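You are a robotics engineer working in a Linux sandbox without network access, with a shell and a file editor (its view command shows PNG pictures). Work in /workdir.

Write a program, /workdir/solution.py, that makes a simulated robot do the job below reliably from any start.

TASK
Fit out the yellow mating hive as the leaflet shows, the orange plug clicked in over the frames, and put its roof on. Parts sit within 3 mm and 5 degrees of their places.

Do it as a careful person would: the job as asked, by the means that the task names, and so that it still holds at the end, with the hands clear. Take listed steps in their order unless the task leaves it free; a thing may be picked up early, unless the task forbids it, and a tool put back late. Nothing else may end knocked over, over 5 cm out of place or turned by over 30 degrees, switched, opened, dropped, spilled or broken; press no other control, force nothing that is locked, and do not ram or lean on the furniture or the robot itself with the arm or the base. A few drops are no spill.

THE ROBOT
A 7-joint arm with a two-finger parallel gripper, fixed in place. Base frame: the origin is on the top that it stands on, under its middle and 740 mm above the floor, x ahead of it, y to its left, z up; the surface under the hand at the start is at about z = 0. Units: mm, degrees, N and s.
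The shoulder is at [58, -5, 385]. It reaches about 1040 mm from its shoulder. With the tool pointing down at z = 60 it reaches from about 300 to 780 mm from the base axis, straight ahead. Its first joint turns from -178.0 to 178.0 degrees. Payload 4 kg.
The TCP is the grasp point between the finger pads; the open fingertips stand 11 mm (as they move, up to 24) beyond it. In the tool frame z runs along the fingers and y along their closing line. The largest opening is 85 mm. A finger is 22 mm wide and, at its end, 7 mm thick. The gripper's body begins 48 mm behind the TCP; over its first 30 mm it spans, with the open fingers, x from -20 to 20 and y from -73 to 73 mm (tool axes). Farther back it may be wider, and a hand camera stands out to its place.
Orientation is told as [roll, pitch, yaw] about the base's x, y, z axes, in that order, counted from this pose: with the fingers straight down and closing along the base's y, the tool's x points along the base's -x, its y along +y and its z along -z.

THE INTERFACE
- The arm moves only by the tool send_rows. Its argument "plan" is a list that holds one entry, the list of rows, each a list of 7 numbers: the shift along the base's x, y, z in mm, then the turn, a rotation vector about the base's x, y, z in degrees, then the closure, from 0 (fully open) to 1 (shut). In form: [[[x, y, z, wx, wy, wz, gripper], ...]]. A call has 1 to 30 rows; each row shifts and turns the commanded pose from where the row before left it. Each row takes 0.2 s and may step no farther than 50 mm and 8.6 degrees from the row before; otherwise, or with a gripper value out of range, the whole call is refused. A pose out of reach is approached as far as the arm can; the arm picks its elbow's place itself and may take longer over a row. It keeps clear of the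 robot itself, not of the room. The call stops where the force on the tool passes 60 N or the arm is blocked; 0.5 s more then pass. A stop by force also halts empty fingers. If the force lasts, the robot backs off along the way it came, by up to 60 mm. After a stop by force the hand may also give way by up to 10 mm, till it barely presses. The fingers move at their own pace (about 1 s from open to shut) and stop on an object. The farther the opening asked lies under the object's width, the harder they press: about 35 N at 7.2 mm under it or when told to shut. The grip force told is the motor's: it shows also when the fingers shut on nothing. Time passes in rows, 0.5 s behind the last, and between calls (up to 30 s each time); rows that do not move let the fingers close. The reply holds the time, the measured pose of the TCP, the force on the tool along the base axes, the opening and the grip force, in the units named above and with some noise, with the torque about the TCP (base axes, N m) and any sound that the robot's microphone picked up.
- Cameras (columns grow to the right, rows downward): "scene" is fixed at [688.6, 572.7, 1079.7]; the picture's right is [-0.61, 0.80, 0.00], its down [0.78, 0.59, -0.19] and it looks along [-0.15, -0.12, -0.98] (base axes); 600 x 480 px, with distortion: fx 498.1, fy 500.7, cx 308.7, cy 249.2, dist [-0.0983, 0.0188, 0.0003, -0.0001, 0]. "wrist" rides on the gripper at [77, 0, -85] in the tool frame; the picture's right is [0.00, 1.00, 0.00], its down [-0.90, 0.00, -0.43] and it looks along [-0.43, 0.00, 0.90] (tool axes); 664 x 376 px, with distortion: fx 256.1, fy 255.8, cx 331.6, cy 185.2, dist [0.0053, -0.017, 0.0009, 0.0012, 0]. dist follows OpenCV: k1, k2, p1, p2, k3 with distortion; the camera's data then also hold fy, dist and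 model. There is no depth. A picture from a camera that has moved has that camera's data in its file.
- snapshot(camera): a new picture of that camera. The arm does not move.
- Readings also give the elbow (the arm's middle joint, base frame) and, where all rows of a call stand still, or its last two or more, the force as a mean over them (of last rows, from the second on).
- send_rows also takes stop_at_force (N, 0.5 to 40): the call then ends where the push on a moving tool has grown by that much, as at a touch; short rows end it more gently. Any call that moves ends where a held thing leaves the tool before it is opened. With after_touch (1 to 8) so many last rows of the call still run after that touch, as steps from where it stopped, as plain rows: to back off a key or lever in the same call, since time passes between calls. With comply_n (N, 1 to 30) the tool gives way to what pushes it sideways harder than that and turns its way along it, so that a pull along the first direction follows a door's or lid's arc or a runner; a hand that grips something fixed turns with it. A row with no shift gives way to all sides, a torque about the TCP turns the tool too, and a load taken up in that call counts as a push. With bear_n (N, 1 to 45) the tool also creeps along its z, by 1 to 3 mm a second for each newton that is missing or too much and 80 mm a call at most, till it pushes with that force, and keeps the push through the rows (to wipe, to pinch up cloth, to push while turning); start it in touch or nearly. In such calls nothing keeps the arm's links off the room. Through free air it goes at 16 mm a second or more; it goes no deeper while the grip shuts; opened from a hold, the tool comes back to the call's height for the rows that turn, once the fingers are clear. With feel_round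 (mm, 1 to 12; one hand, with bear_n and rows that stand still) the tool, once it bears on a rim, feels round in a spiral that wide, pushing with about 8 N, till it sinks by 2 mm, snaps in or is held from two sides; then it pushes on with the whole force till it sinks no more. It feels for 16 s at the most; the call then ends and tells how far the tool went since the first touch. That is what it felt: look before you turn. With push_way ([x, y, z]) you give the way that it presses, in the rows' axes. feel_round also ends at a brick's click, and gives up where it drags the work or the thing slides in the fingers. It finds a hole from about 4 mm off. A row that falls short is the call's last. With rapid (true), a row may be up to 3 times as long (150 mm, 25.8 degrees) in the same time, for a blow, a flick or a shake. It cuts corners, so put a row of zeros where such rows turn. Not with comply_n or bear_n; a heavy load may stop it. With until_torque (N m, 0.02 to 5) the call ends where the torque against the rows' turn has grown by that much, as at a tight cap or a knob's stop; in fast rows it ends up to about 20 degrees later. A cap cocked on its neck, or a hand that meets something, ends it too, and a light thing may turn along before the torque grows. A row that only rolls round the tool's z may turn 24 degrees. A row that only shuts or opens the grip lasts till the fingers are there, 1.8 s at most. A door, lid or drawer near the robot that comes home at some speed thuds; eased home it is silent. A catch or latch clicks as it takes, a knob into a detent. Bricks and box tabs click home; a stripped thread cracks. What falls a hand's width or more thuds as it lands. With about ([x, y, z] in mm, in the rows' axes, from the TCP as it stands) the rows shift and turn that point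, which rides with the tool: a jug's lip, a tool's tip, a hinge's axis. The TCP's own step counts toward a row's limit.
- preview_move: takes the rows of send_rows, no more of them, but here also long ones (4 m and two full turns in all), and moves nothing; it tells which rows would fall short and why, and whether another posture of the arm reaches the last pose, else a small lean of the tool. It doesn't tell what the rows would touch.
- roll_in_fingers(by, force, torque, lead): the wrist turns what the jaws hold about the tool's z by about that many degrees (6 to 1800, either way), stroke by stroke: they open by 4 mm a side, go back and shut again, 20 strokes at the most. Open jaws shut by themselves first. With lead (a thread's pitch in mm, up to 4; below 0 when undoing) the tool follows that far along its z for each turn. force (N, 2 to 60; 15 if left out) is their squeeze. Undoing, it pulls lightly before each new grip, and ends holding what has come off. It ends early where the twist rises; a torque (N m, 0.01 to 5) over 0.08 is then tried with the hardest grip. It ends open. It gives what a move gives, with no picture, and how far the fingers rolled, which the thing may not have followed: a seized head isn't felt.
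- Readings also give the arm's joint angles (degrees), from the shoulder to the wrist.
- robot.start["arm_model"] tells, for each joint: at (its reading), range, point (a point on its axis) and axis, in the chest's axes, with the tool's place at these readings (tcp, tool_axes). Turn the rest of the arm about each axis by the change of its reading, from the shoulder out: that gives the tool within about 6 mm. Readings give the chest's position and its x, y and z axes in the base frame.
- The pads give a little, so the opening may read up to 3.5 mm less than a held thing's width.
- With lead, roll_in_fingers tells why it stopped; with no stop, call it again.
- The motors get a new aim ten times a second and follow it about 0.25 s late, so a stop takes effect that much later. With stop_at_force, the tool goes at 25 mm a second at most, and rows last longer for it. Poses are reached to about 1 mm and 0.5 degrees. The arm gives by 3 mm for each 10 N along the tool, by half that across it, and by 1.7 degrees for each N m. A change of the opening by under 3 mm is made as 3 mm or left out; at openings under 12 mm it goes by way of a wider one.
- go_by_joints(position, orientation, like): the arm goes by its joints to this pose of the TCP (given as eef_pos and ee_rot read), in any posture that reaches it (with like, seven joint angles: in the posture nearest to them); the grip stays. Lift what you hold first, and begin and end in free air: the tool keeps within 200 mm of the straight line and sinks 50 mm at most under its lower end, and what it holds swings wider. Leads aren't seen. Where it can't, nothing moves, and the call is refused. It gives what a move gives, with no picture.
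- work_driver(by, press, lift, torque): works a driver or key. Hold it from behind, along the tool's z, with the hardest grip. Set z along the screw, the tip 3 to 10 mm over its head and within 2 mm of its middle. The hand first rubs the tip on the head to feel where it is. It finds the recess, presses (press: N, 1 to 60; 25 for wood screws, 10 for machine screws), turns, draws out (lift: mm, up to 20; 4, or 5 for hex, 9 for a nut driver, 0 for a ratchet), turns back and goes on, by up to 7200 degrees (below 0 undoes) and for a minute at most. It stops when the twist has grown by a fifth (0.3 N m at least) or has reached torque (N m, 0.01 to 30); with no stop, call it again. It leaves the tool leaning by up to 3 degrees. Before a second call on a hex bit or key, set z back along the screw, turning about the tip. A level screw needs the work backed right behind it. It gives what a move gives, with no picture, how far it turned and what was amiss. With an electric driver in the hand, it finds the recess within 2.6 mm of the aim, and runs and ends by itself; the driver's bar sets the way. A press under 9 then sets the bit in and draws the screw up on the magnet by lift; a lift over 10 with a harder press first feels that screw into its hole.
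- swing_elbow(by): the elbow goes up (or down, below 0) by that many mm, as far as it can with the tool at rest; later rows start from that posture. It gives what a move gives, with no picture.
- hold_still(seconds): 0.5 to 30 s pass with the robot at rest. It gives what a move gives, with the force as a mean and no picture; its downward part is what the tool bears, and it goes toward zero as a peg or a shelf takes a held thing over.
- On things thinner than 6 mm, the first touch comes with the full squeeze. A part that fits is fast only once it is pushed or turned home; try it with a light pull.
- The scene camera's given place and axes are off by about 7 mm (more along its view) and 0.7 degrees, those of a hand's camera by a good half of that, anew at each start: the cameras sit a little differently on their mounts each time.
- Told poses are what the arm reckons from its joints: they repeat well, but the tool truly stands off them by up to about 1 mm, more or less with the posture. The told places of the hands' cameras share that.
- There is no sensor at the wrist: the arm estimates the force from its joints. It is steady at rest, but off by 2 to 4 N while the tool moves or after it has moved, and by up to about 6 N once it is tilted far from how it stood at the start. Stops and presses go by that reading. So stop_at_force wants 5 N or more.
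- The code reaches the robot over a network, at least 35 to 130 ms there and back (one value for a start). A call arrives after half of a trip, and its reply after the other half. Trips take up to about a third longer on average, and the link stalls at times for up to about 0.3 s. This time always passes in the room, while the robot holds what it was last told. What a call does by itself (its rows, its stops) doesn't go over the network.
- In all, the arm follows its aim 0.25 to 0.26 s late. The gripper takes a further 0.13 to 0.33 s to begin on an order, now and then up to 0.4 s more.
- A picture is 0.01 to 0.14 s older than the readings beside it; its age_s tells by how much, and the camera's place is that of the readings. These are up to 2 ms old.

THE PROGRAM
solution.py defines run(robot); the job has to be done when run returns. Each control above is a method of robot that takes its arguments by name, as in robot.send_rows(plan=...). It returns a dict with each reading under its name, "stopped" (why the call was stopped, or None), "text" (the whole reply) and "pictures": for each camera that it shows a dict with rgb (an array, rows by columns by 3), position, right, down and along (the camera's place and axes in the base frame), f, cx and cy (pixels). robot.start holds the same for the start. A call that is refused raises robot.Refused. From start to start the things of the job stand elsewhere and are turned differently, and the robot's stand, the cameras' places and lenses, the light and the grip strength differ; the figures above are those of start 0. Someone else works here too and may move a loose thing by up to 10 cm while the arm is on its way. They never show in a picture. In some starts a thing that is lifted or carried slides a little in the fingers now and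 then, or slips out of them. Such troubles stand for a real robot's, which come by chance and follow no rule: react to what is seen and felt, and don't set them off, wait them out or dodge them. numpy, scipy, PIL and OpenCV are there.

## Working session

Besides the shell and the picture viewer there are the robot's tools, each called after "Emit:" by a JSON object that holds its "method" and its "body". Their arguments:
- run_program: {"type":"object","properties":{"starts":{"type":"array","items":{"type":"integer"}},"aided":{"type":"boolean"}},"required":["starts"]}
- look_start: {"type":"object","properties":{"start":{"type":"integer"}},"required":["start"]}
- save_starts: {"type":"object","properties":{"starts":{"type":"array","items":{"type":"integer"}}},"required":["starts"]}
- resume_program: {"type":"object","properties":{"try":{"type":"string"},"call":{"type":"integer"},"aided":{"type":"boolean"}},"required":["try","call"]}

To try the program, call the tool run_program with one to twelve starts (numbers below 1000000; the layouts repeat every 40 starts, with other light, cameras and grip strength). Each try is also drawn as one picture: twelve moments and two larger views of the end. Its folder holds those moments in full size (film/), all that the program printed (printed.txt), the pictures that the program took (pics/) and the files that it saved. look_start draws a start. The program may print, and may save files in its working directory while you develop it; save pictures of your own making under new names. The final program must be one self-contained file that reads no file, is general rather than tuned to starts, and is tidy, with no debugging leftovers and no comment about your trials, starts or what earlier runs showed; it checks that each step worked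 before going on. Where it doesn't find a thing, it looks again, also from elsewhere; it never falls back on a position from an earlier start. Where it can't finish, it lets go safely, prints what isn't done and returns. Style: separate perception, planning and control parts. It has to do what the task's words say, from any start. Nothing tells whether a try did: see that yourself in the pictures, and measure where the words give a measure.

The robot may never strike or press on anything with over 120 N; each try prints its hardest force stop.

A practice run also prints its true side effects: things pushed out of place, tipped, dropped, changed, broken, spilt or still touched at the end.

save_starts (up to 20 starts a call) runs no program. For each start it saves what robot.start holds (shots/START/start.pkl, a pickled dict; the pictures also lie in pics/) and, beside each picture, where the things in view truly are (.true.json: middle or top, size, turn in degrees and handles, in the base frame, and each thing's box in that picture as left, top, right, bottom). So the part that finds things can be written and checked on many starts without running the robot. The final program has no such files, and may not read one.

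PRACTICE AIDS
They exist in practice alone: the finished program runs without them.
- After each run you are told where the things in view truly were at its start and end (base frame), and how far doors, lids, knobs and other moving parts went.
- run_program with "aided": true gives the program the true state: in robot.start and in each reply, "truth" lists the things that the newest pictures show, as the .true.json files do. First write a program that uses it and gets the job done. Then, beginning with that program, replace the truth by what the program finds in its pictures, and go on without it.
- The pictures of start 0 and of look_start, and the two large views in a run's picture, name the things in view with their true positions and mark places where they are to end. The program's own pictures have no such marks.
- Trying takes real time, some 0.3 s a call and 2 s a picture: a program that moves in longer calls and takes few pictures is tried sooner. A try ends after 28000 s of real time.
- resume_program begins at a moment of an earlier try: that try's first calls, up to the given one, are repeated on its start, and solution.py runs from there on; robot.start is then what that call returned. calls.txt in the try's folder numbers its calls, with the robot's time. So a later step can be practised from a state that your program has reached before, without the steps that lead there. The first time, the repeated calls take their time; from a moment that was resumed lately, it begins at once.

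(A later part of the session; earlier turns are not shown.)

View /workdir/view/a.png

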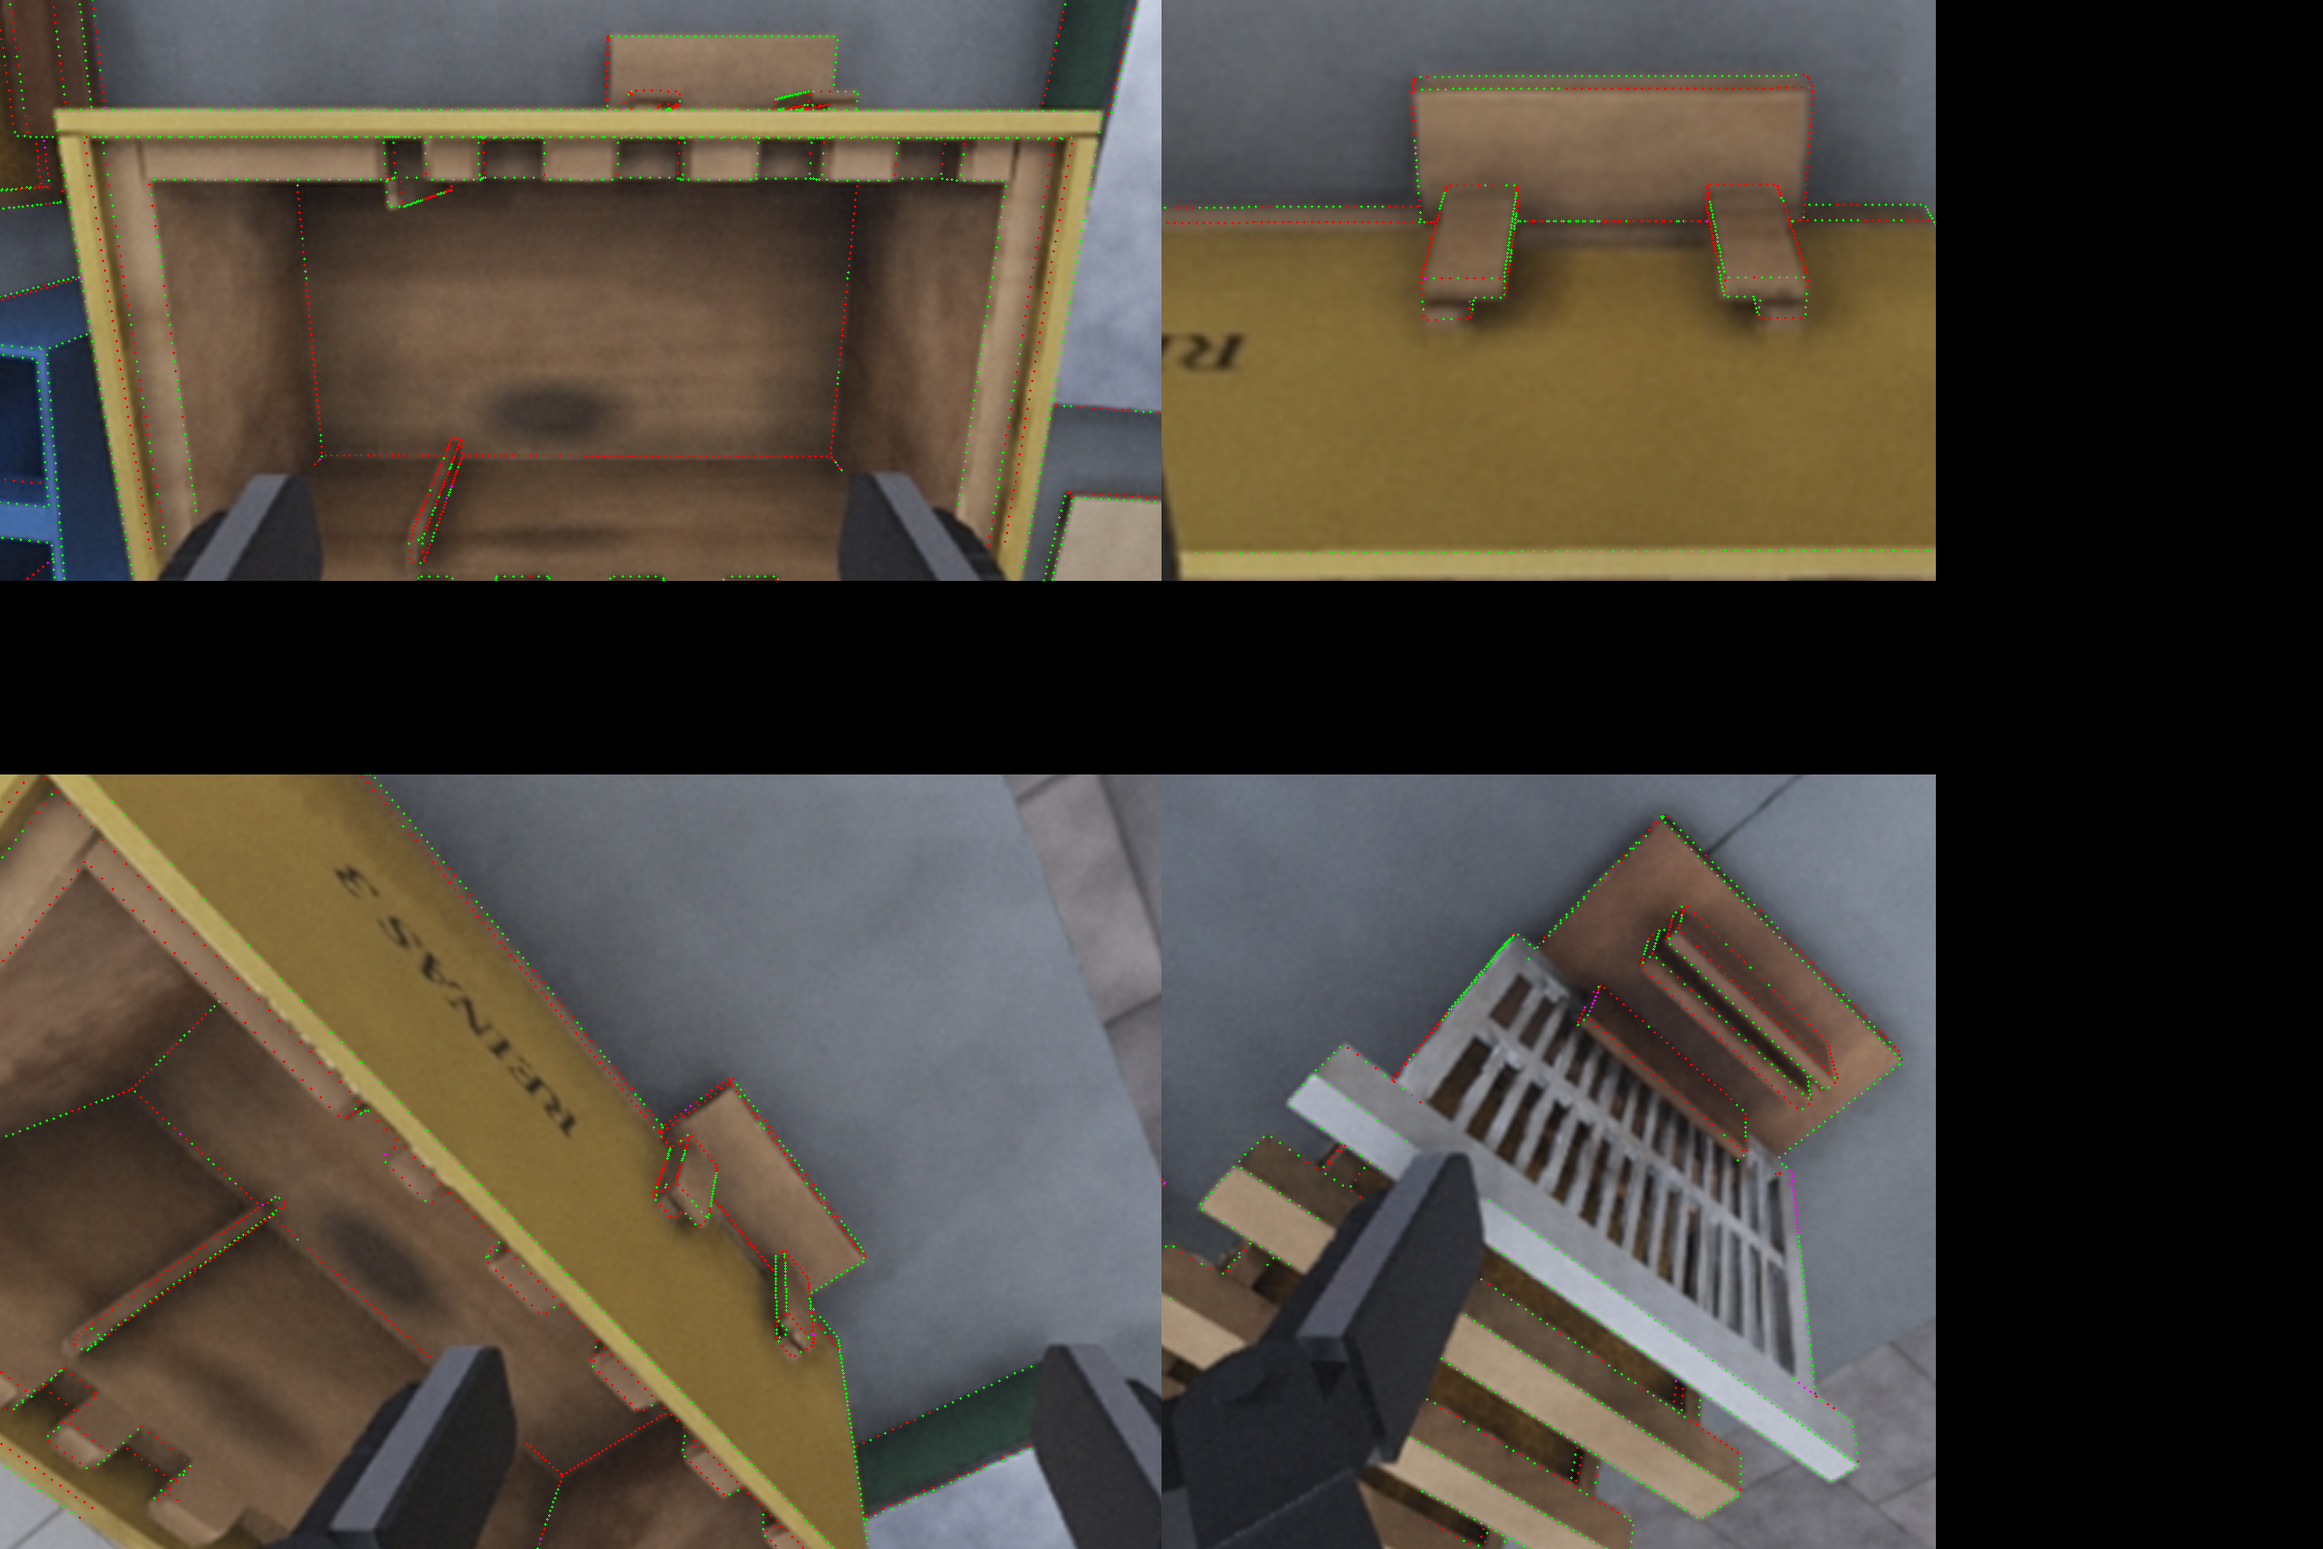

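```bash
cd /workdir; ls; ls dev; wc -l dev/*.py
```

```text
dev
pics
runs
shots
solution.py
start0
view
build.sh
core.py
e1.py
e2.py
e3.py
hive1.pkl
kin0.py
kin_test.py
m1.py
m2.py
m3.py
meas.py
mont.py
p1_geometry.py
p2_models.py
p3_vision.py
r1.py
s1.pkl
t1.py
tv.py
xlib.py
  565 dev/core.py
   11 dev/e1.py
   24 dev/e2.py
   36 dev/e3.py
   46 dev/kin0.py
   24 dev/kin_test.py
   25 dev/m1.py
    8 dev/m2.py
   22 dev/m3.py
   91 dev/meas.py
   11 dev/mont.py
   87 dev/p1_geometry.py
  189 dev/p2_models.py
  289 dev/p3_vision.py
   23 dev/r1.py
   11 dev/t1.py
   42 dev/tv.py
   59 dev/xlib.py
 1563 total
```

```bash
cd /workdir/dev; cat p1_geometry.py p2_models.py
```

```text
import itertools
import warnings

import cv2
import numpy as np
from scipy.spatial.transform import Rotation

# =============================================================================
# Geometry: poses are 4 x 4 matrices, lengths are mm, angles are degrees
# =============================================================================

UP = np.array([0.0, 0.0, 1.0])


def shift(x=0.0, y=0.0, z=0.0):
    pose = np.eye(4)
    pose[:3, 3] = x, y, z
    return pose


def turn(x=0.0, y=0.0, z=0.0):
    """The turn by a rotation vector."""
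    pose = np.eye(4)
    pose[:3, :3] = Rotation.from_rotvec([x, y, z], degrees=True).as_matrix()
    return pose


def inverse(pose):
    result = np.eye(4)
    result[:3, :3] = pose[:3, :3].T
    result[:3, 3] = -pose[:3, :3].T @ pose[:3, 3]
    return result


def carry(pose, points):
    return np.asarray(points, float) @ pose[:3, :3].T + pose[:3, 3]


def rotvec(matrix):
    return Rotation.from_matrix(matrix[..., :3, :3]).as_rotvec(degrees=True)


def unit(vectors):
    return vectors / np.maximum(np.linalg.norm(vectors, axis=-1, keepdims=True), 1e-9)


def heading(vector):
    return np.degrees(np.arctan2(vector[1], vector[0]))


def apart(a, b):
    """Distance and angle between two poses."""
    return np.linalg.norm(a[:3, 3] - b[:3, 3]), np.linalg.norm(rotvec(inverse(a) @ b))


def nudged(pose, step):
    """The pose shifted by step[:3] and turned by step[3:] about its own origin, in the outer axes."""
    result = turn(*step[3:]) @ pose
    result[:3, 3] = pose[:3, 3] + step[:3]
    return result


def difference(pose, origin):
    """The step that nudges origin to pose."""
    return np.r_[pose[:3, 3] - origin[:3, 3], rotvec(pose[:3, :3] @ origin[:3, :3].T)]


def between(a, b, count):
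    """Evenly spaced poses after a, up to b."""
    step = difference(b, a)
    return [nudged(a, step * (i + 1) / count) for i in range(count)]


TOOL_DOWN = turn(y=180)


def pose_of_reading(reading):
    pose = shift(*reading["eef_pos"])
    pose[:3, :3] = Rotation.from_euler("xyz", reading["ee_rot"], degrees=True).as_matrix()
    return pose @ TOOL_DOWN


def angles_of_pose(pose):
    with warnings.catch_warnings():
        warnings.simplefilter("ignore")
        return Rotation.from_matrix((pose @ TOOL_DOWN)[:3, :3]).as_euler("xyz", degrees=True)


# =============================================================================
# Models: the parts of the kit and the robot's hand, as boxes and round rods
# =============================================================================

MATERIALS = ["yellow", "pine", "liner", "brown", "comb", "white", "red", "blue", "orange", "wax",
             "ply", "tin", "green", "hole", "paper", "robot"]
YELLOW, PINE, LINER, BROWN, COMB, WHITE, RED, BLUE, ORANGE, WAX, PLY, TIN, GREEN, HOLE, PAPER, ROBOT = range(16)
BACKGROUND = -1
CORNERS = np.array(list(itertools.product((0, 1), repeat=3)))
BOX_EDGES = [(a, b) for a in range(8) for b in range(a) if np.abs(CORNERS[a] - CORNERS[b]).sum() == 1]


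class Shape:
    """Boxes are (x0, x1, y0, y1, z0, z1, material); rods, along z, are (x, y, radius, z0, z1, material)."""

    def __init__(self, boxes=(), rods=()):
        self.boxes, self.rods = list(boxes), list(rods)
        bounds = self.boxes + [(x - r, x + r, y - r, y + r, z0, z1, m) for x, y, r, z0, z1, m in self.rods]
        bounds = np.array(bounds, float)
        self.low = np.minimum(bounds[:, 0:6:2], bounds[:, 1:6:2])
        self.high = np.maximum(bounds[:, 0:6:2], bounds[:, 1:6:2])
        self.material = bounds[:, 6].astype(int)
        self.centre = (self.low.min(0) + self.high.max(0)) / 2
        self.half = self.high.max(0) - self.centre
        self.radius = np.linalg.norm(self.half)
        count = len(self.boxes)
        corners = np.where(CORNERS, self.high[:count, None], self.low[:count, None])
        self.edges = corners[:, BOX_EDGES].reshape(-1, 2, 3)
        self.skins = {}

    def cast(self, origin, rays):
        """Distance, material and face number of what each unit ray meets first."""
        count, rows = len(self.boxes), np.arange(len(rays))
        slope = 1 / np.where(np.abs(rays) < 1e-9, 1e-9, rays)
        low, high = self.low - origin, self.high - origin
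        enter = np.full((len(rays), len(low)), -np.inf)
        leave, side = -enter, np.zeros(enter.shape, int)
        for axis in range(3):
            a, b = low[:, axis] * slope[:, axis, None], high[:, axis] * slope[:, axis, None]
            near, leave = np.minimum(a, b), np.minimum(leave, np.maximum(a, b))
            side[near > enter] = axis
            enter = np.maximum(enter, near)
        for i, (x, y, radius, *_) in enumerate(self.rods, count):
            offset = origin[:2] - (x, y)
            a, b = np.sum(rays[:, :2] ** 2, 1) + 1e-12, rays[:, :2] @ offset
            square = b * b - a * (offset @ offset - radius ** 2)
            root = np.sqrt(np.maximum(square, 0))
            side[(-b - root) / a > enter[:, i] - 1e-6, i] = 0
            enter[:, i] = np.where(square > 0, np.maximum(enter[:, i], (-b - root) / a), np.inf)
            leave[:, i] = np.minimum(leave[:, i], (-b + root) / a)
        enter[(enter > leave) | (enter < 0)] = np.inf
        first = enter.argmin(1)
        axis = side[rows, first]
        level = np.where(rays[rows, axis] > 0, self.low[first, axis], self.high[first, axis])
        return enter[rows, first], self.material[first], np.round(level * 4).astype(int) * 3 + axis

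    def distance(self, points):
        """Distance of each point from the shape, below 0 inside it."""
        gap = np.maximum(self.low - points[:, None], points[:, None] - self.high)
        for i, (x, y, radius, *_) in enumerate(self.rods, len(self.boxes)):
            gap[:, i, 0], gap[:, i, 1] = np.hypot(points[:, 0] - x, points[:, 1] - y) - radius, -radius
        return (np.linalg.norm(np.maximum(gap, 0), axis=2) + np.minimum(gap.max(2), 0)).min(1)

    def skin(self, spacing):
        """Points spread over the surface."""
        if spacing not in self.skins:
            points = []
            for low, high in zip(self.low[:len(self.boxes)], self.high):
                axes = [np.linspace(a, b, int(np.ceil((b - a) / spacing)) + 1) for a, b in zip(low, high)]
                points.append(np.stack(np.meshgrid(*axes), -1).reshape(-1, 3))
            for x, y, radius, z0, z1, _ in self.rods:
                angle = np.linspace(0, 2 * np.pi, max(12, int(6.3 * radius / spacing)), endpoint=False)
                for z in np.linspace(z0, z1, int(np.ceil((z1 - z0) / spacing)) + 1):
                    points.append(np.c_[x + radius * np.cos(angle), y + radius * np.sin(angle), 0 * angle + z])
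            points = np.unique(np.vstack(points).round(2), axis=0)
            self.skins[spacing] = points[self.distance(points) > -0.1]
        return self.skins[spacing]

    def moved(self, x):
        """The boxes, shifted along x."""
        return [(box[0] + x, box[1] + x) + tuple(box[2:]) for box in self.boxes]


def both_sides(axis, *box):
    """A box and its mirror image across the plane normal to an axis."""
    twin = list(box)
    twin[2 * axis:2 * axis + 2] = -box[2 * axis + 1], -box[2 * axis]
    return [box, tuple(twin)]


# The hive stands on z = 0. Its frames hang at the -x end and its entrance is in the -y wall.
FLOOR, NOTCH, LEDGE, RIM, GUIDE_TOP = 8.0, 97.0, 107.0, 114.0, 50.0
FRAME_X, EXCLUDER_X, FEEDER_X, GATE_X, HOLE_X = (-85.5, -51.7, -17.9, 15.9), 41.8, 78.0, -52.0, -68.5


def hive_shape():
    boxes = [(-121, 121, -74, 74, 0, FLOOR, LINER), (GATE_X - 41, GATE_X + 41, -104, -74, 0, FLOOR, LINER)]
    boxes += both_sides(1, -121, 121, 68, 74, FLOOR, RIM, YELLOW) + both_sides(0, 115, 121, -68, 68, FLOOR, RIM, YELLOW)
    boxes += both_sides(0, 105, 115, -68, 68, FLOOR, LEDGE, LINER) + both_sides(1, -105, 105, 58, 68, FLOOR, NOTCH, LINER)
    cuts = [-105] + [x + s * 8 for x in FRAME_X for s in (-1, 1)] + [EXCLUDER_X - 5, EXCLUDER_X + 5, 105]
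    for x0, x1 in zip(cuts[::2], cuts[1::2]):
        boxes += both_sides(1, x0, x1, 58, 68, NOTCH, LEDGE, LINER)
    boxes += both_sides(1, 47, 51, 50, 58, FLOOR, 90, LINER)
    for s in (-1, 1):
        boxes += [(GATE_X + s * 26.5, GATE_X + s * 35, -78.5, -74, FLOOR, GUIDE_TOP, LINER),
                  (GATE_X + s * 20, GATE_X + s * 35, -82.5, -78.5, FLOOR, GUIDE_TOP, LINER)]
    return Shape(boxes)


HIVE = hive_shape()

# Frames and the excluder have their origin in the middle of the top bar's upper face.
FRAME = Shape([(-7, 7, -67, 67, -10, 0, PINE), (-5, 5, -54, 54, -86, -80, PINE), (-2, 2, -48, 48, -80, -10, COMB)]
              + both_sides(1, -5, 5, 48, 54, -80, -10, PINE))
EXCLUDER = Shape([(-4, 4, -67, 67, -10, 0, WHITE), (-2, 2, -57, 57, -94.5, -88, WHITE)]
                 + both_sides(1, -2, 2, 50, 57, -88, -10, WHITE) + [(-1, 1, -50, 50, -88, -10, ROBOT)])

# The rack's origin is between its second and third slot.
RACK_FRAMES = [shift(x, 0, 94) for x in (-60, -20, 20, 60)]
RACK_EXCLUDER = shift(98, 0, 102.5)
RACK = Shape([(-80, 152, -50, 50, 0, 8, BROWN)]
             + [(x + s * gap, x + s * (gap + 4.5), -30, 30, 8, 30, BROWN) for s in (-1, 1)
                for x, gap in ((-60, 6), (-20, 6), (20, 6), (60, 6), (98, 3), (133, 2.5))])

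# The gate's origin is at the foot of its back; its lug points to -y.
GATE = Shape([(-25, 25, -3, 0, 7, 80, RED), (-13, 13, -19, -3, 62, 80, RED)]
             + both_sides(0, 15.5, 25, -3, 0, 0, 7, RED) + both_sides(0, 3.5, 8.5, -3, 0, 0, 7, RED))
FEEDER = Shape([(-22, 22, -53, 53, 0, 3, BLUE), (-22, 22, -6, 6, 76, 90, BLUE)]
               + both_sides(0, 22, 25, -56, 56, 0, 90, BLUE) + both_sides(1, -22, 22, 53, 56, 0, 90, BLUE))

# The plug's origin is under its head.
PLUG = Shape(rods=[(0, 0, 14, 0, 16, ORANGE), (0, 0, 9.5, -6, 0, ORANGE), (0, 0, 5.5, -19, -6, WAX)])
REST = Shape(rods=[(0, 0, 23, 0, 24, BROWN), (0, 0, 10.5, 23, 24.05, HOLE)])
BOARD = Shape([(-114, 114, -67, 67, 0, 5, PLY), (-6, 6, -37, 37, 5, 23, BROWN)], [(HOLE_X, 0, 10.3, 4, 5.05, HOLE)])
ROOF = Shape([(-130.5, 130.5, -83.5, 83.5, 38.5, 40, TIN), (-45, 45, -8, 8, 40, 62, BROWN)]
             + both_sides(0, 124, 130, -83, 83, 0, 38.5, GREEN) + both_sides(1, -124, 124, 77, 83, 0, 38.5, GREEN))

# The leaflet leans back from its lower edge.
LEAFLET = Shape([(-210, 210, 0, 3, 0, 297, PAPER)])
LEAFLET_LEAN = turn(x=-27)


def fingertip(width):
    """How far the fingertips stand beyond the TCP at this opening."""
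    return np.sqrt(57.5 ** 2 - (width / 2 - 5.7) ** 2) - 33.0


def finger_shape(width):
    y, z = width / 2, fingertip(width)
    boxes = []
    for box in ((-11, 11, y, y + 7.8, z - 10, z), (-11, 11, y, y + 9.5, z - 20, z - 10),
                (-11, 11, y, y + 12, z - 30, z - 20), (-12, 12, y, y + 16, z - 38, z - 30),
                (-14, 14, y, y + 31, z - 58, z - 38), (-19.5, 19.5, y - 2, y + 14, z - 58, z - 39)):
        boxes += both_sides(1, *box, ROBOT)
    return Shape(boxes)


def palm_shape(width):
    span, z = max(width / 2 + 31, 48), fingertip(width) - 58
    return Shape([(-20, 20, -span, span, -62, z, ROBOT), (-20, 20, -max(span, 64), max(span, 64), -100, -62, ROBOT),
                  (36, 70, -6, 6, -122, -90, ROBOT), (64, 102, -15, 15, -117, -79, ROBOT),
                  (-70, -36, -18, 18, -108, -68, ROBOT), (38, 84, -48, 48, -178, -136, ROBOT)],
                 [(0, 0, 39, -140, -78, ROBOT), (0, 0, 47, -200, -140, ROBOT)])


class Thing:
    """A rigid body whose pose is known in the base frame, or relative to the thing that carries it."""

    def __init__(self, name, shape, pose=None):
        self.name, self.shape, self.carrier, self.local = name, shape, None, pose

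    @property
    def pose(self):
        return self.local if self.carrier is None else self.carrier.pose @ self.local

    @pose.setter
    def pose(self, pose):
        self.local = pose if self.carrier is None else inverse(self.carrier.pose) @ pose

    @property
    def centre(self):
        return carry(self.pose, self.shape.centre)

    def ride(self, carrier):
        pose = self.pose
        self.carrier = carrier
        self.pose = pose
```

```bash
cd /workdir/dev; cat p3_vision.py; cat build.sh
```

```text
# =============================================================================
# Perception: pictures, outlines of the models in them, search and fitting
# =============================================================================

WRIST_MOUNT = shift(76.9, 0.0, -84.1) @ turn(-19.99, -19.95, 88.38)

# Per material: hue and its spread (degrees), least and most saturation, least and most brightness (table = 1).
COLOURS = {
    YELLOW: (47, 8, 0.42, 1.0, 0.3, 9), PINE: (31, 10, 0.18, 0.55, 0.4, 9), LINER: (26, 10, 0.2, 0.65, 0.1, 9),
    BROWN: (20, 10, 0.28, 0.7, 0.2, 1.7), COMB: (37, 7, 0.5, 1.0, 0.2, 9), WHITE: (0, 999, 0.0, 0.17, 1.2, 9),
    RED: (358, 11, 0.3, 1.0, 0.2, 9), BLUE: (215, 14, 0.4, 1.0, 0.1, 9), ORANGE: (23, 7, 0.55, 1.0, 0.6, 9),
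    WAX: (42, 9, 0.4, 0.85, 0.6, 9), PLY: (35, 10, 0.16, 0.5, 0.95, 9), TIN: (0, 999, 0.0, 0.17, 1.12, 9),
    GREEN: (150, 35, 0.15, 1.0, 0.0, 0.7), HOLE: (0, 999, 0.0, 1.0, 0.0, 0.8), PAPER: (0, 999, 0.0, 0.17, 1.15, 9),
}


def ramp(value, width):
    return np.clip(0.5 + value / width, 0, 1)


def lookup(image, uv, interpolation=cv2.INTER_LINEAR):
    """Image values at an array of pixel positions with at least two leading axes."""
    flat = uv.reshape(len(uv), -1, 2).astype(np.float32)
    values = cv2.remap(image, flat, None, interpolation, borderMode=cv2.BORDER_REPLICATE)
    return values.reshape(uv.shape[:-1] + image.shape[2:])


class Camera:
    """What is known of the error in a camera's told pose."""

    def __init__(self, sigma):
        self.error, self.sigma = np.zeros(6), np.array(sigma, float)


class View:
    """One picture. `robot` lists the robot's bodies as (shape, pose); `tool` is given for the wrist camera."""

    def __init__(self, picture, camera, robot, tool=None):
        self.camera, self.robot, self.tool = camera, robot, tool
        self.told = shift(*picture["position"])
        self.told[:3, :3] = Rotation.from_matrix(np.c_[picture["right"], picture["down"], picture["along"]]).as_matrix()
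        if tool is not None:
            self.told = tool @ WRIST_MOUNT
        self.wobble = np.zeros(6)
        self.focal = np.array([picture["f"], picture.get("fy", picture["f"])])
        self.middle = np.array([picture["cx"], picture["cy"]])
        self.dist = np.array(picture.get("dist", np.zeros(5)), float)
        rgb = np.asarray(picture["rgb"], np.float32) / 255
        self.size = np.array(rgb.shape[1::-1])
        self.light = rgb ** 2
        smooth = cv2.GaussianBlur(rgb, (0, 0), 0.7)
        _, saturation, value = cv2.split(cv2.cvtColor(smooth, cv2.COLOR_RGB2HSV))
        grey = (saturation < 0.22) & (value > 0.2)
        balance = np.median(smooth[grey], axis=0) if grey.sum() > 500 else np.full(3, 0.45)
        self.level = float(balance.max())
        gain = (balance.mean() / balance * [0.97, 1.0, 1.02]) ** 0.7
        self.hsv = cv2.split(cv2.cvtColor((smooth * gain).astype(np.float32), cv2.COLOR_RGB2HSV))
        self.maps = {}

    @property
    def pose(self):
        error = self.camera.error + self.wobble
        return self.told @ shift(*error[:3]) @ turn(*error[3:])

    def distort(self, xy):
        k1, k2, p1, p2, k3 = self.dist
        x, y = xy[..., 0], xy[..., 1]
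        r = np.minimum(x * x + y * y, 3.0)
        scale = 1 + r * (k1 + r * (k2 + r * k3))
        return np.stack([x * scale + 2 * p1 * x * y + p2 * (r + 2 * x * x),
                         y * scale + 2 * p2 * x * y + p1 * (r + 2 * y * y)], -1)

    def project(self, points):
        local = carry(inverse(self.pose), points)
        return self.distort(local[..., :2] / np.maximum(local[..., 2:], 1.0)) * self.focal + self.middle

    def rays(self, uv):
        seen = (uv - self.middle) / self.focal
        xy = seen.copy()
        for _ in range(8):
            xy += seen - self.distort(xy)
        return unit(np.concatenate([xy, np.ones_like(xy[..., :1])], -1)) @ self.pose[:3, :3].T

    def on_level(self, uv, z):
        """Where the rays of these pixels meet a horizontal plane."""
        origin, rays = self.pose[:3, 3], self.rays(np.asarray(uv, float))
        return origin + rays * (z - origin[2]) / np.minimum(rays[..., 2:], -1e-3)

    def shows(self, uv, border=4):
        return np.all((uv > border) & (uv < self.size - 1 - border), -1)

    def scale(self, point):
        """Pixels per mm at a point."""
        return self.focal[0] / max(carry(inverse(self.pose), point)[2], 40.0)

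    def likeness(self, material, blur=0.0):
        """How well each pixel's colour suits a material, from 0 to 1."""
        if (material, blur) not in self.maps:
            if blur:
                result = cv2.GaussianBlur(self.likeness(material), (0, 0), blur)
            else:
                hue, spread, pale, vivid, dark, bright = COLOURS[material]
                h, s, v = self.hsv
                v = v / self.level
                result = (ramp(spread - np.abs((h - hue + 180) % 360 - 180), 8) * ramp(s - pale + 0.1 * (pale == 0), 0.1)
                          * ramp(vivid - s + 0.1 * (vivid == 1), 0.1) * ramp(v - dark, 0.2) * ramp(bright - v, 0.3))
            self.maps[material, blur] = result.astype(np.float32)
        return self.maps[material, blur]

    def suits(self, materials, uv):
        """The likeness of each row of pixel positions to that row's material."""
        result = np.zeros(uv.shape[:-1], np.float32)
        for material in set(materials.tolist()) & set(COLOURS):
            rows = materials == material
            result[rows] = lookup(self.likeness(material), uv[rows])
        return result

    def cast(self, bodies, rays):
        """Distance, material, face and body number of what each ray meets first."""
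        origin, count = self.pose[:3, 3], len(rays)
        depth, material = np.full(count, np.inf), np.full(count, BACKGROUND)
        face, body = np.zeros(count, int), np.full(count, -1)
        for number, (shape, pose) in enumerate(bodies):
            towards = carry(pose, shape.centre) - origin
            near = np.flatnonzero(towards @ towards - (rays @ towards) ** 2 < shape.radius ** 2)
            if len(near):
                hit = shape.cast(carry(inverse(pose), origin), rays[near] @ pose[:3, :3])
                first = hit[0] < depth[near]
                rows = near[first]
                depth[rows], material[rows], face[rows], body[rows] = hit[0][first], hit[1][first], hit[2][first], number
        return depth, material, face, body


class Outline:
    """Points on the visible edges of a shape, with the materials expected on the two sides of each."""

    def __init__(self, view, shape, pose, others, spacing=5.0, gap=1.3):
        eye = view.pose[:3, 3]
        points, along = self.edge_points(shape, carry(inverse(pose), eye), spacing / view.scale(carry(pose, shape.centre)))
        world = carry(pose, points)
        uv = view.project(world)
        tangent = view.project(world + 0.2 * along @ pose[:3, :3].T) - uv
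        keep = view.shows(uv) & (np.linalg.norm(tangent, axis=1) > 0.02)
        depth = np.linalg.norm(world - eye, axis=1)
        keep[keep] = view.cast([(shape, pose)], unit(world[keep] - eye))[0] > depth[keep] - 0.3
        points, uv, depth, normal = points[keep], uv[keep], depth[keep], unit(tangent[keep])[:, ::-1] * (1, -1)
        offsets = np.array([-gap, gap, -2.4 * gap, 2.4 * gap])
        rays = view.rays(uv[:, None] + offsets[:, None] * normal[:, None]).reshape(-1, 3)
        far, material, face, body = (a.reshape(-1, 4) for a in view.cast([(shape, pose)] + others, rays))
        mine = body == 0
        edge = (material[:, 0] != material[:, 1]) | (face[:, 0] != face[:, 1]) | (body[:, 0] != body[:, 1])
        edge &= mine[:, :2].any(1) & ~(mine & (material == ROBOT))[:, :2].any(1)
        hidden = ((body > 0) & (far < depth[:, None] - 0.5)).any(1)
        keep = edge & ~hidden
        self.hidden = (edge & hidden).sum()
        flip = ~mine[keep, 0]
        self.points, self.uv = points[keep], uv[keep]
        self.normal = np.where(flip[:, None], -normal[keep], normal[keep])
        self.inner = np.where(flip, material[keep, 1], material[keep, 0])
        self.outer = np.where(flip, material[keep, 0], material[keep, 1])
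        self.clean = ((face[:, :2] == face[:, 2:]) & (material[:, :2] == material[:, 2:])).all(1)[keep]
        self.border = self.inner != self.outer

    @staticmethod
    def edge_points(shape, eye, step):
        lines, points, along = [shape.edges], [], []
        for x, y, radius, z0, z1, material in shape.rods:
            angle = np.linspace(0, 2 * np.pi, max(12, int(8 * radius / step)), endpoint=False)
            for z in (z1,) if material == HOLE else (z0, z1):
                points.append(np.c_[x + radius * np.cos(angle), y + radius * np.sin(angle), 0 * angle + z])
                along.append(np.c_[-np.sin(angle), np.cos(angle), 0 * angle])
            away = np.hypot(eye[0] - x, eye[1] - y)
            if away > radius and material != HOLE:
                for a in np.arctan2(eye[1] - y, eye[0] - x) + np.array([-1, 1]) * np.arccos(radius / away):
                    lines.append([[(x + radius * np.cos(a), y + radius * np.sin(a), z) for z in (z0, z1)]])
        lines = np.concatenate(lines)
        span = lines[:, 1] - lines[:, 0]
        counts = np.round(np.linalg.norm(span, axis=1) / step + 0.1).astype(int)
        line = np.repeat(np.arange(len(lines)), counts)
        part = (np.arange(len(line)) - np.repeat(np.cumsum(counts) - counts, counts) + 0.5) / counts[line]
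        return np.vstack(points + [lines[line, 0] + part[:, None] * span[line]]), np.vstack(along + [unit(span[line])])

    def match(self, view, reach):
        """The offset along each normal to the best picture edge within reach (px), and that edge's merit."""
        steps = np.arange(-reach - 2.5, reach + 2.6, 0.5)
        uv = self.uv[:, None] + steps[:, None] * self.normal[:, None]
        across = self.normal[:, None, ::-1] * (1, -1)
        profile = sum(lookup(view.light, uv + k * across, cv2.INTER_CUBIC) for k in (-1.2, 0, 1.2)) / 3
        slope = np.linalg.norm(profile[:, 5:-3] - profile[:, 3:-5], axis=2)
        before = np.linalg.norm(profile[:, 4:-4] - profile[:, 2:-6], axis=2)
        after = np.linalg.norm(profile[:, 6:-2] - profile[:, 4:-4], axis=2)
        strength = np.minimum(slope / (profile[:, 4:-4].mean(2) + 0.15 * view.level ** 2) / 0.3, 1.5)
        own, other = view.suits(self.inner, uv), view.suits(self.outer, uv)
        colour = np.where(self.border[:, None], own[:, :-8] * (1 - 0.6 * own[:, 8:]) + 0.3 * other[:, 8:],
                          0.7 * np.minimum(own[:, :-8], own[:, 8:]))
        merit = (slope >= before) * (slope > after) * strength * (0.15 + colour)
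        best = (merit * np.exp(-(steps[4:-4] / (reach + 0.5)) ** 2)).argmax(1)
        a, b, c, merit = (values[np.arange(len(best)), best] for values in (before, slope, after, merit))
        return steps[4:-4][best] + np.clip(0.25 * (a - c) / (a - 2 * b + c - 1e-9), -0.3, 0.3), merit


def agreement(view, shape, pose, others):
    """The share of a shape's visible border that the picture bears out, and the length of that border (points)."""
    outline = Outline(view, shape, pose, others, spacing=4.0)
    if outline.border.sum() < 6:
        return 0.0, 0
    offset, merit = outline.match(view, 2.0)
    good = np.minimum(merit / 0.25, 1) * ramp(1.1 - np.abs(offset), 0.8)
    return good[outline.border].mean(), int(outline.border.sum())


def search(view, shape, poses, others, span, gap=3.0, axes=((1, 0, 0), (0, 1, 0))):
    """Slide each pose by up to `span` along two axes; the best (score, pose) of each, best first."""
    results, axes = [], np.array(axes, float)
    for pose in poses:
        scale = view.scale(carry(pose, shape.centre))
        spacing = np.clip(shape.radius * scale / 14, 2.5, 12)
        outline = Outline(view, shape, pose, others, spacing, gap)
        rows = np.flatnonzero(outline.border)
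        if len(rows) < 8:
            continue
        count = int(min(span * scale / (0.7 * gap), 20)) + 1
        grid = np.stack(np.meshgrid(*[np.linspace(-span, span, 2 * count + 1)] * 2), -1).reshape(-1, 2)
        world = carry(pose, outline.points[rows])
        motion = np.stack([view.project(world + axis) - outline.uv[rows] for axis in axes], 1)
        uv = outline.uv[rows, None] + grid @ motion
        inside, outside = (uv + side * gap * outline.normal[rows, None] for side in (-1, 1))
        inner, outer = outline.inner[rows], outline.outer[rows]
        score = view.suits(inner, inside) - 0.7 * view.suits(inner, outside)
        known = np.isin(outer, list(COLOURS))[:, None]
        score = np.where(known, (score + view.suits(outer, outside) - 0.7 * view.suits(outer, inside)) / 2, score)
        score = (score * view.shows(uv, 0)).sum(0) / (len(rows) + 0.3 * outline.hidden + 4)
        results.append((score.max(), shift(*(grid[score.argmax()] @ axes)) @ pose))
    return sorted(results, key=lambda result: -result[0])


class Unknown:
    """A pose to be fitted: it may leave `start` by steps of size `sigma` along and about the axes of `pivot`."""

    def __init__(self, shape, start, pivot, sigma, others):
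        self.shape, self.start, self.pivot, self.others = shape, start, pivot, others
        self.sigma, self.error = np.array(sigma, float), np.zeros(6)

    @property
    def pose(self):
        return self.pivot @ shift(*self.error[:3]) @ turn(*self.error[3:]) @ inverse(self.pivot) @ self.start


def fit(views, unknowns, reaches=(4, 3, 2, 1.5, 1.5), calibrate=False):
    """Move the unknown poses, and with `calibrate` the cameras too, until model edges lie on picture edges."""
    blocks = [(unknown.error, unknown.sigma) for unknown in unknowns]
    if calibrate:
        blocks += [(camera.error, camera.sigma) for camera in {view.camera: 0 for view in views}]
        blocks += [(view.wobble, np.array([0.3] * 3 + [0.04] * 3)) for view in views if view.tool is not None]
    column = {id(error): 6 * i for i, (error, _) in enumerate(blocks)}
    prior = np.concatenate([sigma for _, sigma in blocks]) ** -2.0
    for reach in reaches:
        jacobians, offsets, weights = [], [], []
        for view, unknown in itertools.product(views, unknowns):
            outline = Outline(view, unknown.shape, unknown.pose, unknown.others + view.robot,
                              np.clip(unknown.shape.radius * view.scale(unknown.pose[:3, 3]) / 20, 2.5, 6))
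            if len(outline.uv) < 6:
                continue
            offset, merit = outline.match(view, reach)
            world = carry(unknown.pose, outline.points)
            pull = np.stack([np.sum((view.project(world + 0.1 * axis) - outline.uv) * outline.normal, 1) / 0.1
                             for axis in np.eye(3)], 1)
            jacobian = np.zeros((len(world), len(prior)))
            pivot = unknown.pivot @ shift(*unknown.error[:3])
            for error, frame, sign in ((unknown.error, pivot, 1), (view.camera.error, view.pose, -1),
                                       (view.wobble, view.pose, -1)):
                if id(error) in column:
                    moment = np.radians(np.cross(world - frame[:3, 3], pull))
                    start = column[id(error)]
                    jacobian[:, start:start + 6] = sign * np.hstack([pull @ frame[:3, :3], moment @ frame[:3, :3]])
            jacobians.append(jacobian)
            offsets.append(offset)
            weights.append(np.minimum(merit / 0.4, 1) ** 2 * np.where(outline.clean, 1.0, 0.3))
        if not jacobians:
            return
        jacobian, offset, weight = np.vstack(jacobians), np.concatenate(offsets), np.concatenate(weights)
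        state, step = np.concatenate([error for error, _ in blocks]), np.zeros(len(prior))
        for tolerance in reach * np.array([0.8, 0.5, 0.35, 0.3]):
            weighted = jacobian.T * (2 * weight / (1 + ((offset - jacobian @ step) / tolerance) ** 2) ** 2)
            step = np.linalg.solve(weighted @ jacobian + np.diag(prior), weighted @ offset - prior * state)
        for i, (error, _) in enumerate(blocks):
            error += step[6 * i:6 * i + 6]

#!/bin/bash
cd /workdir/dev; cat p[0-9]_*.py > core.py; cp core.py ../solution.py
```

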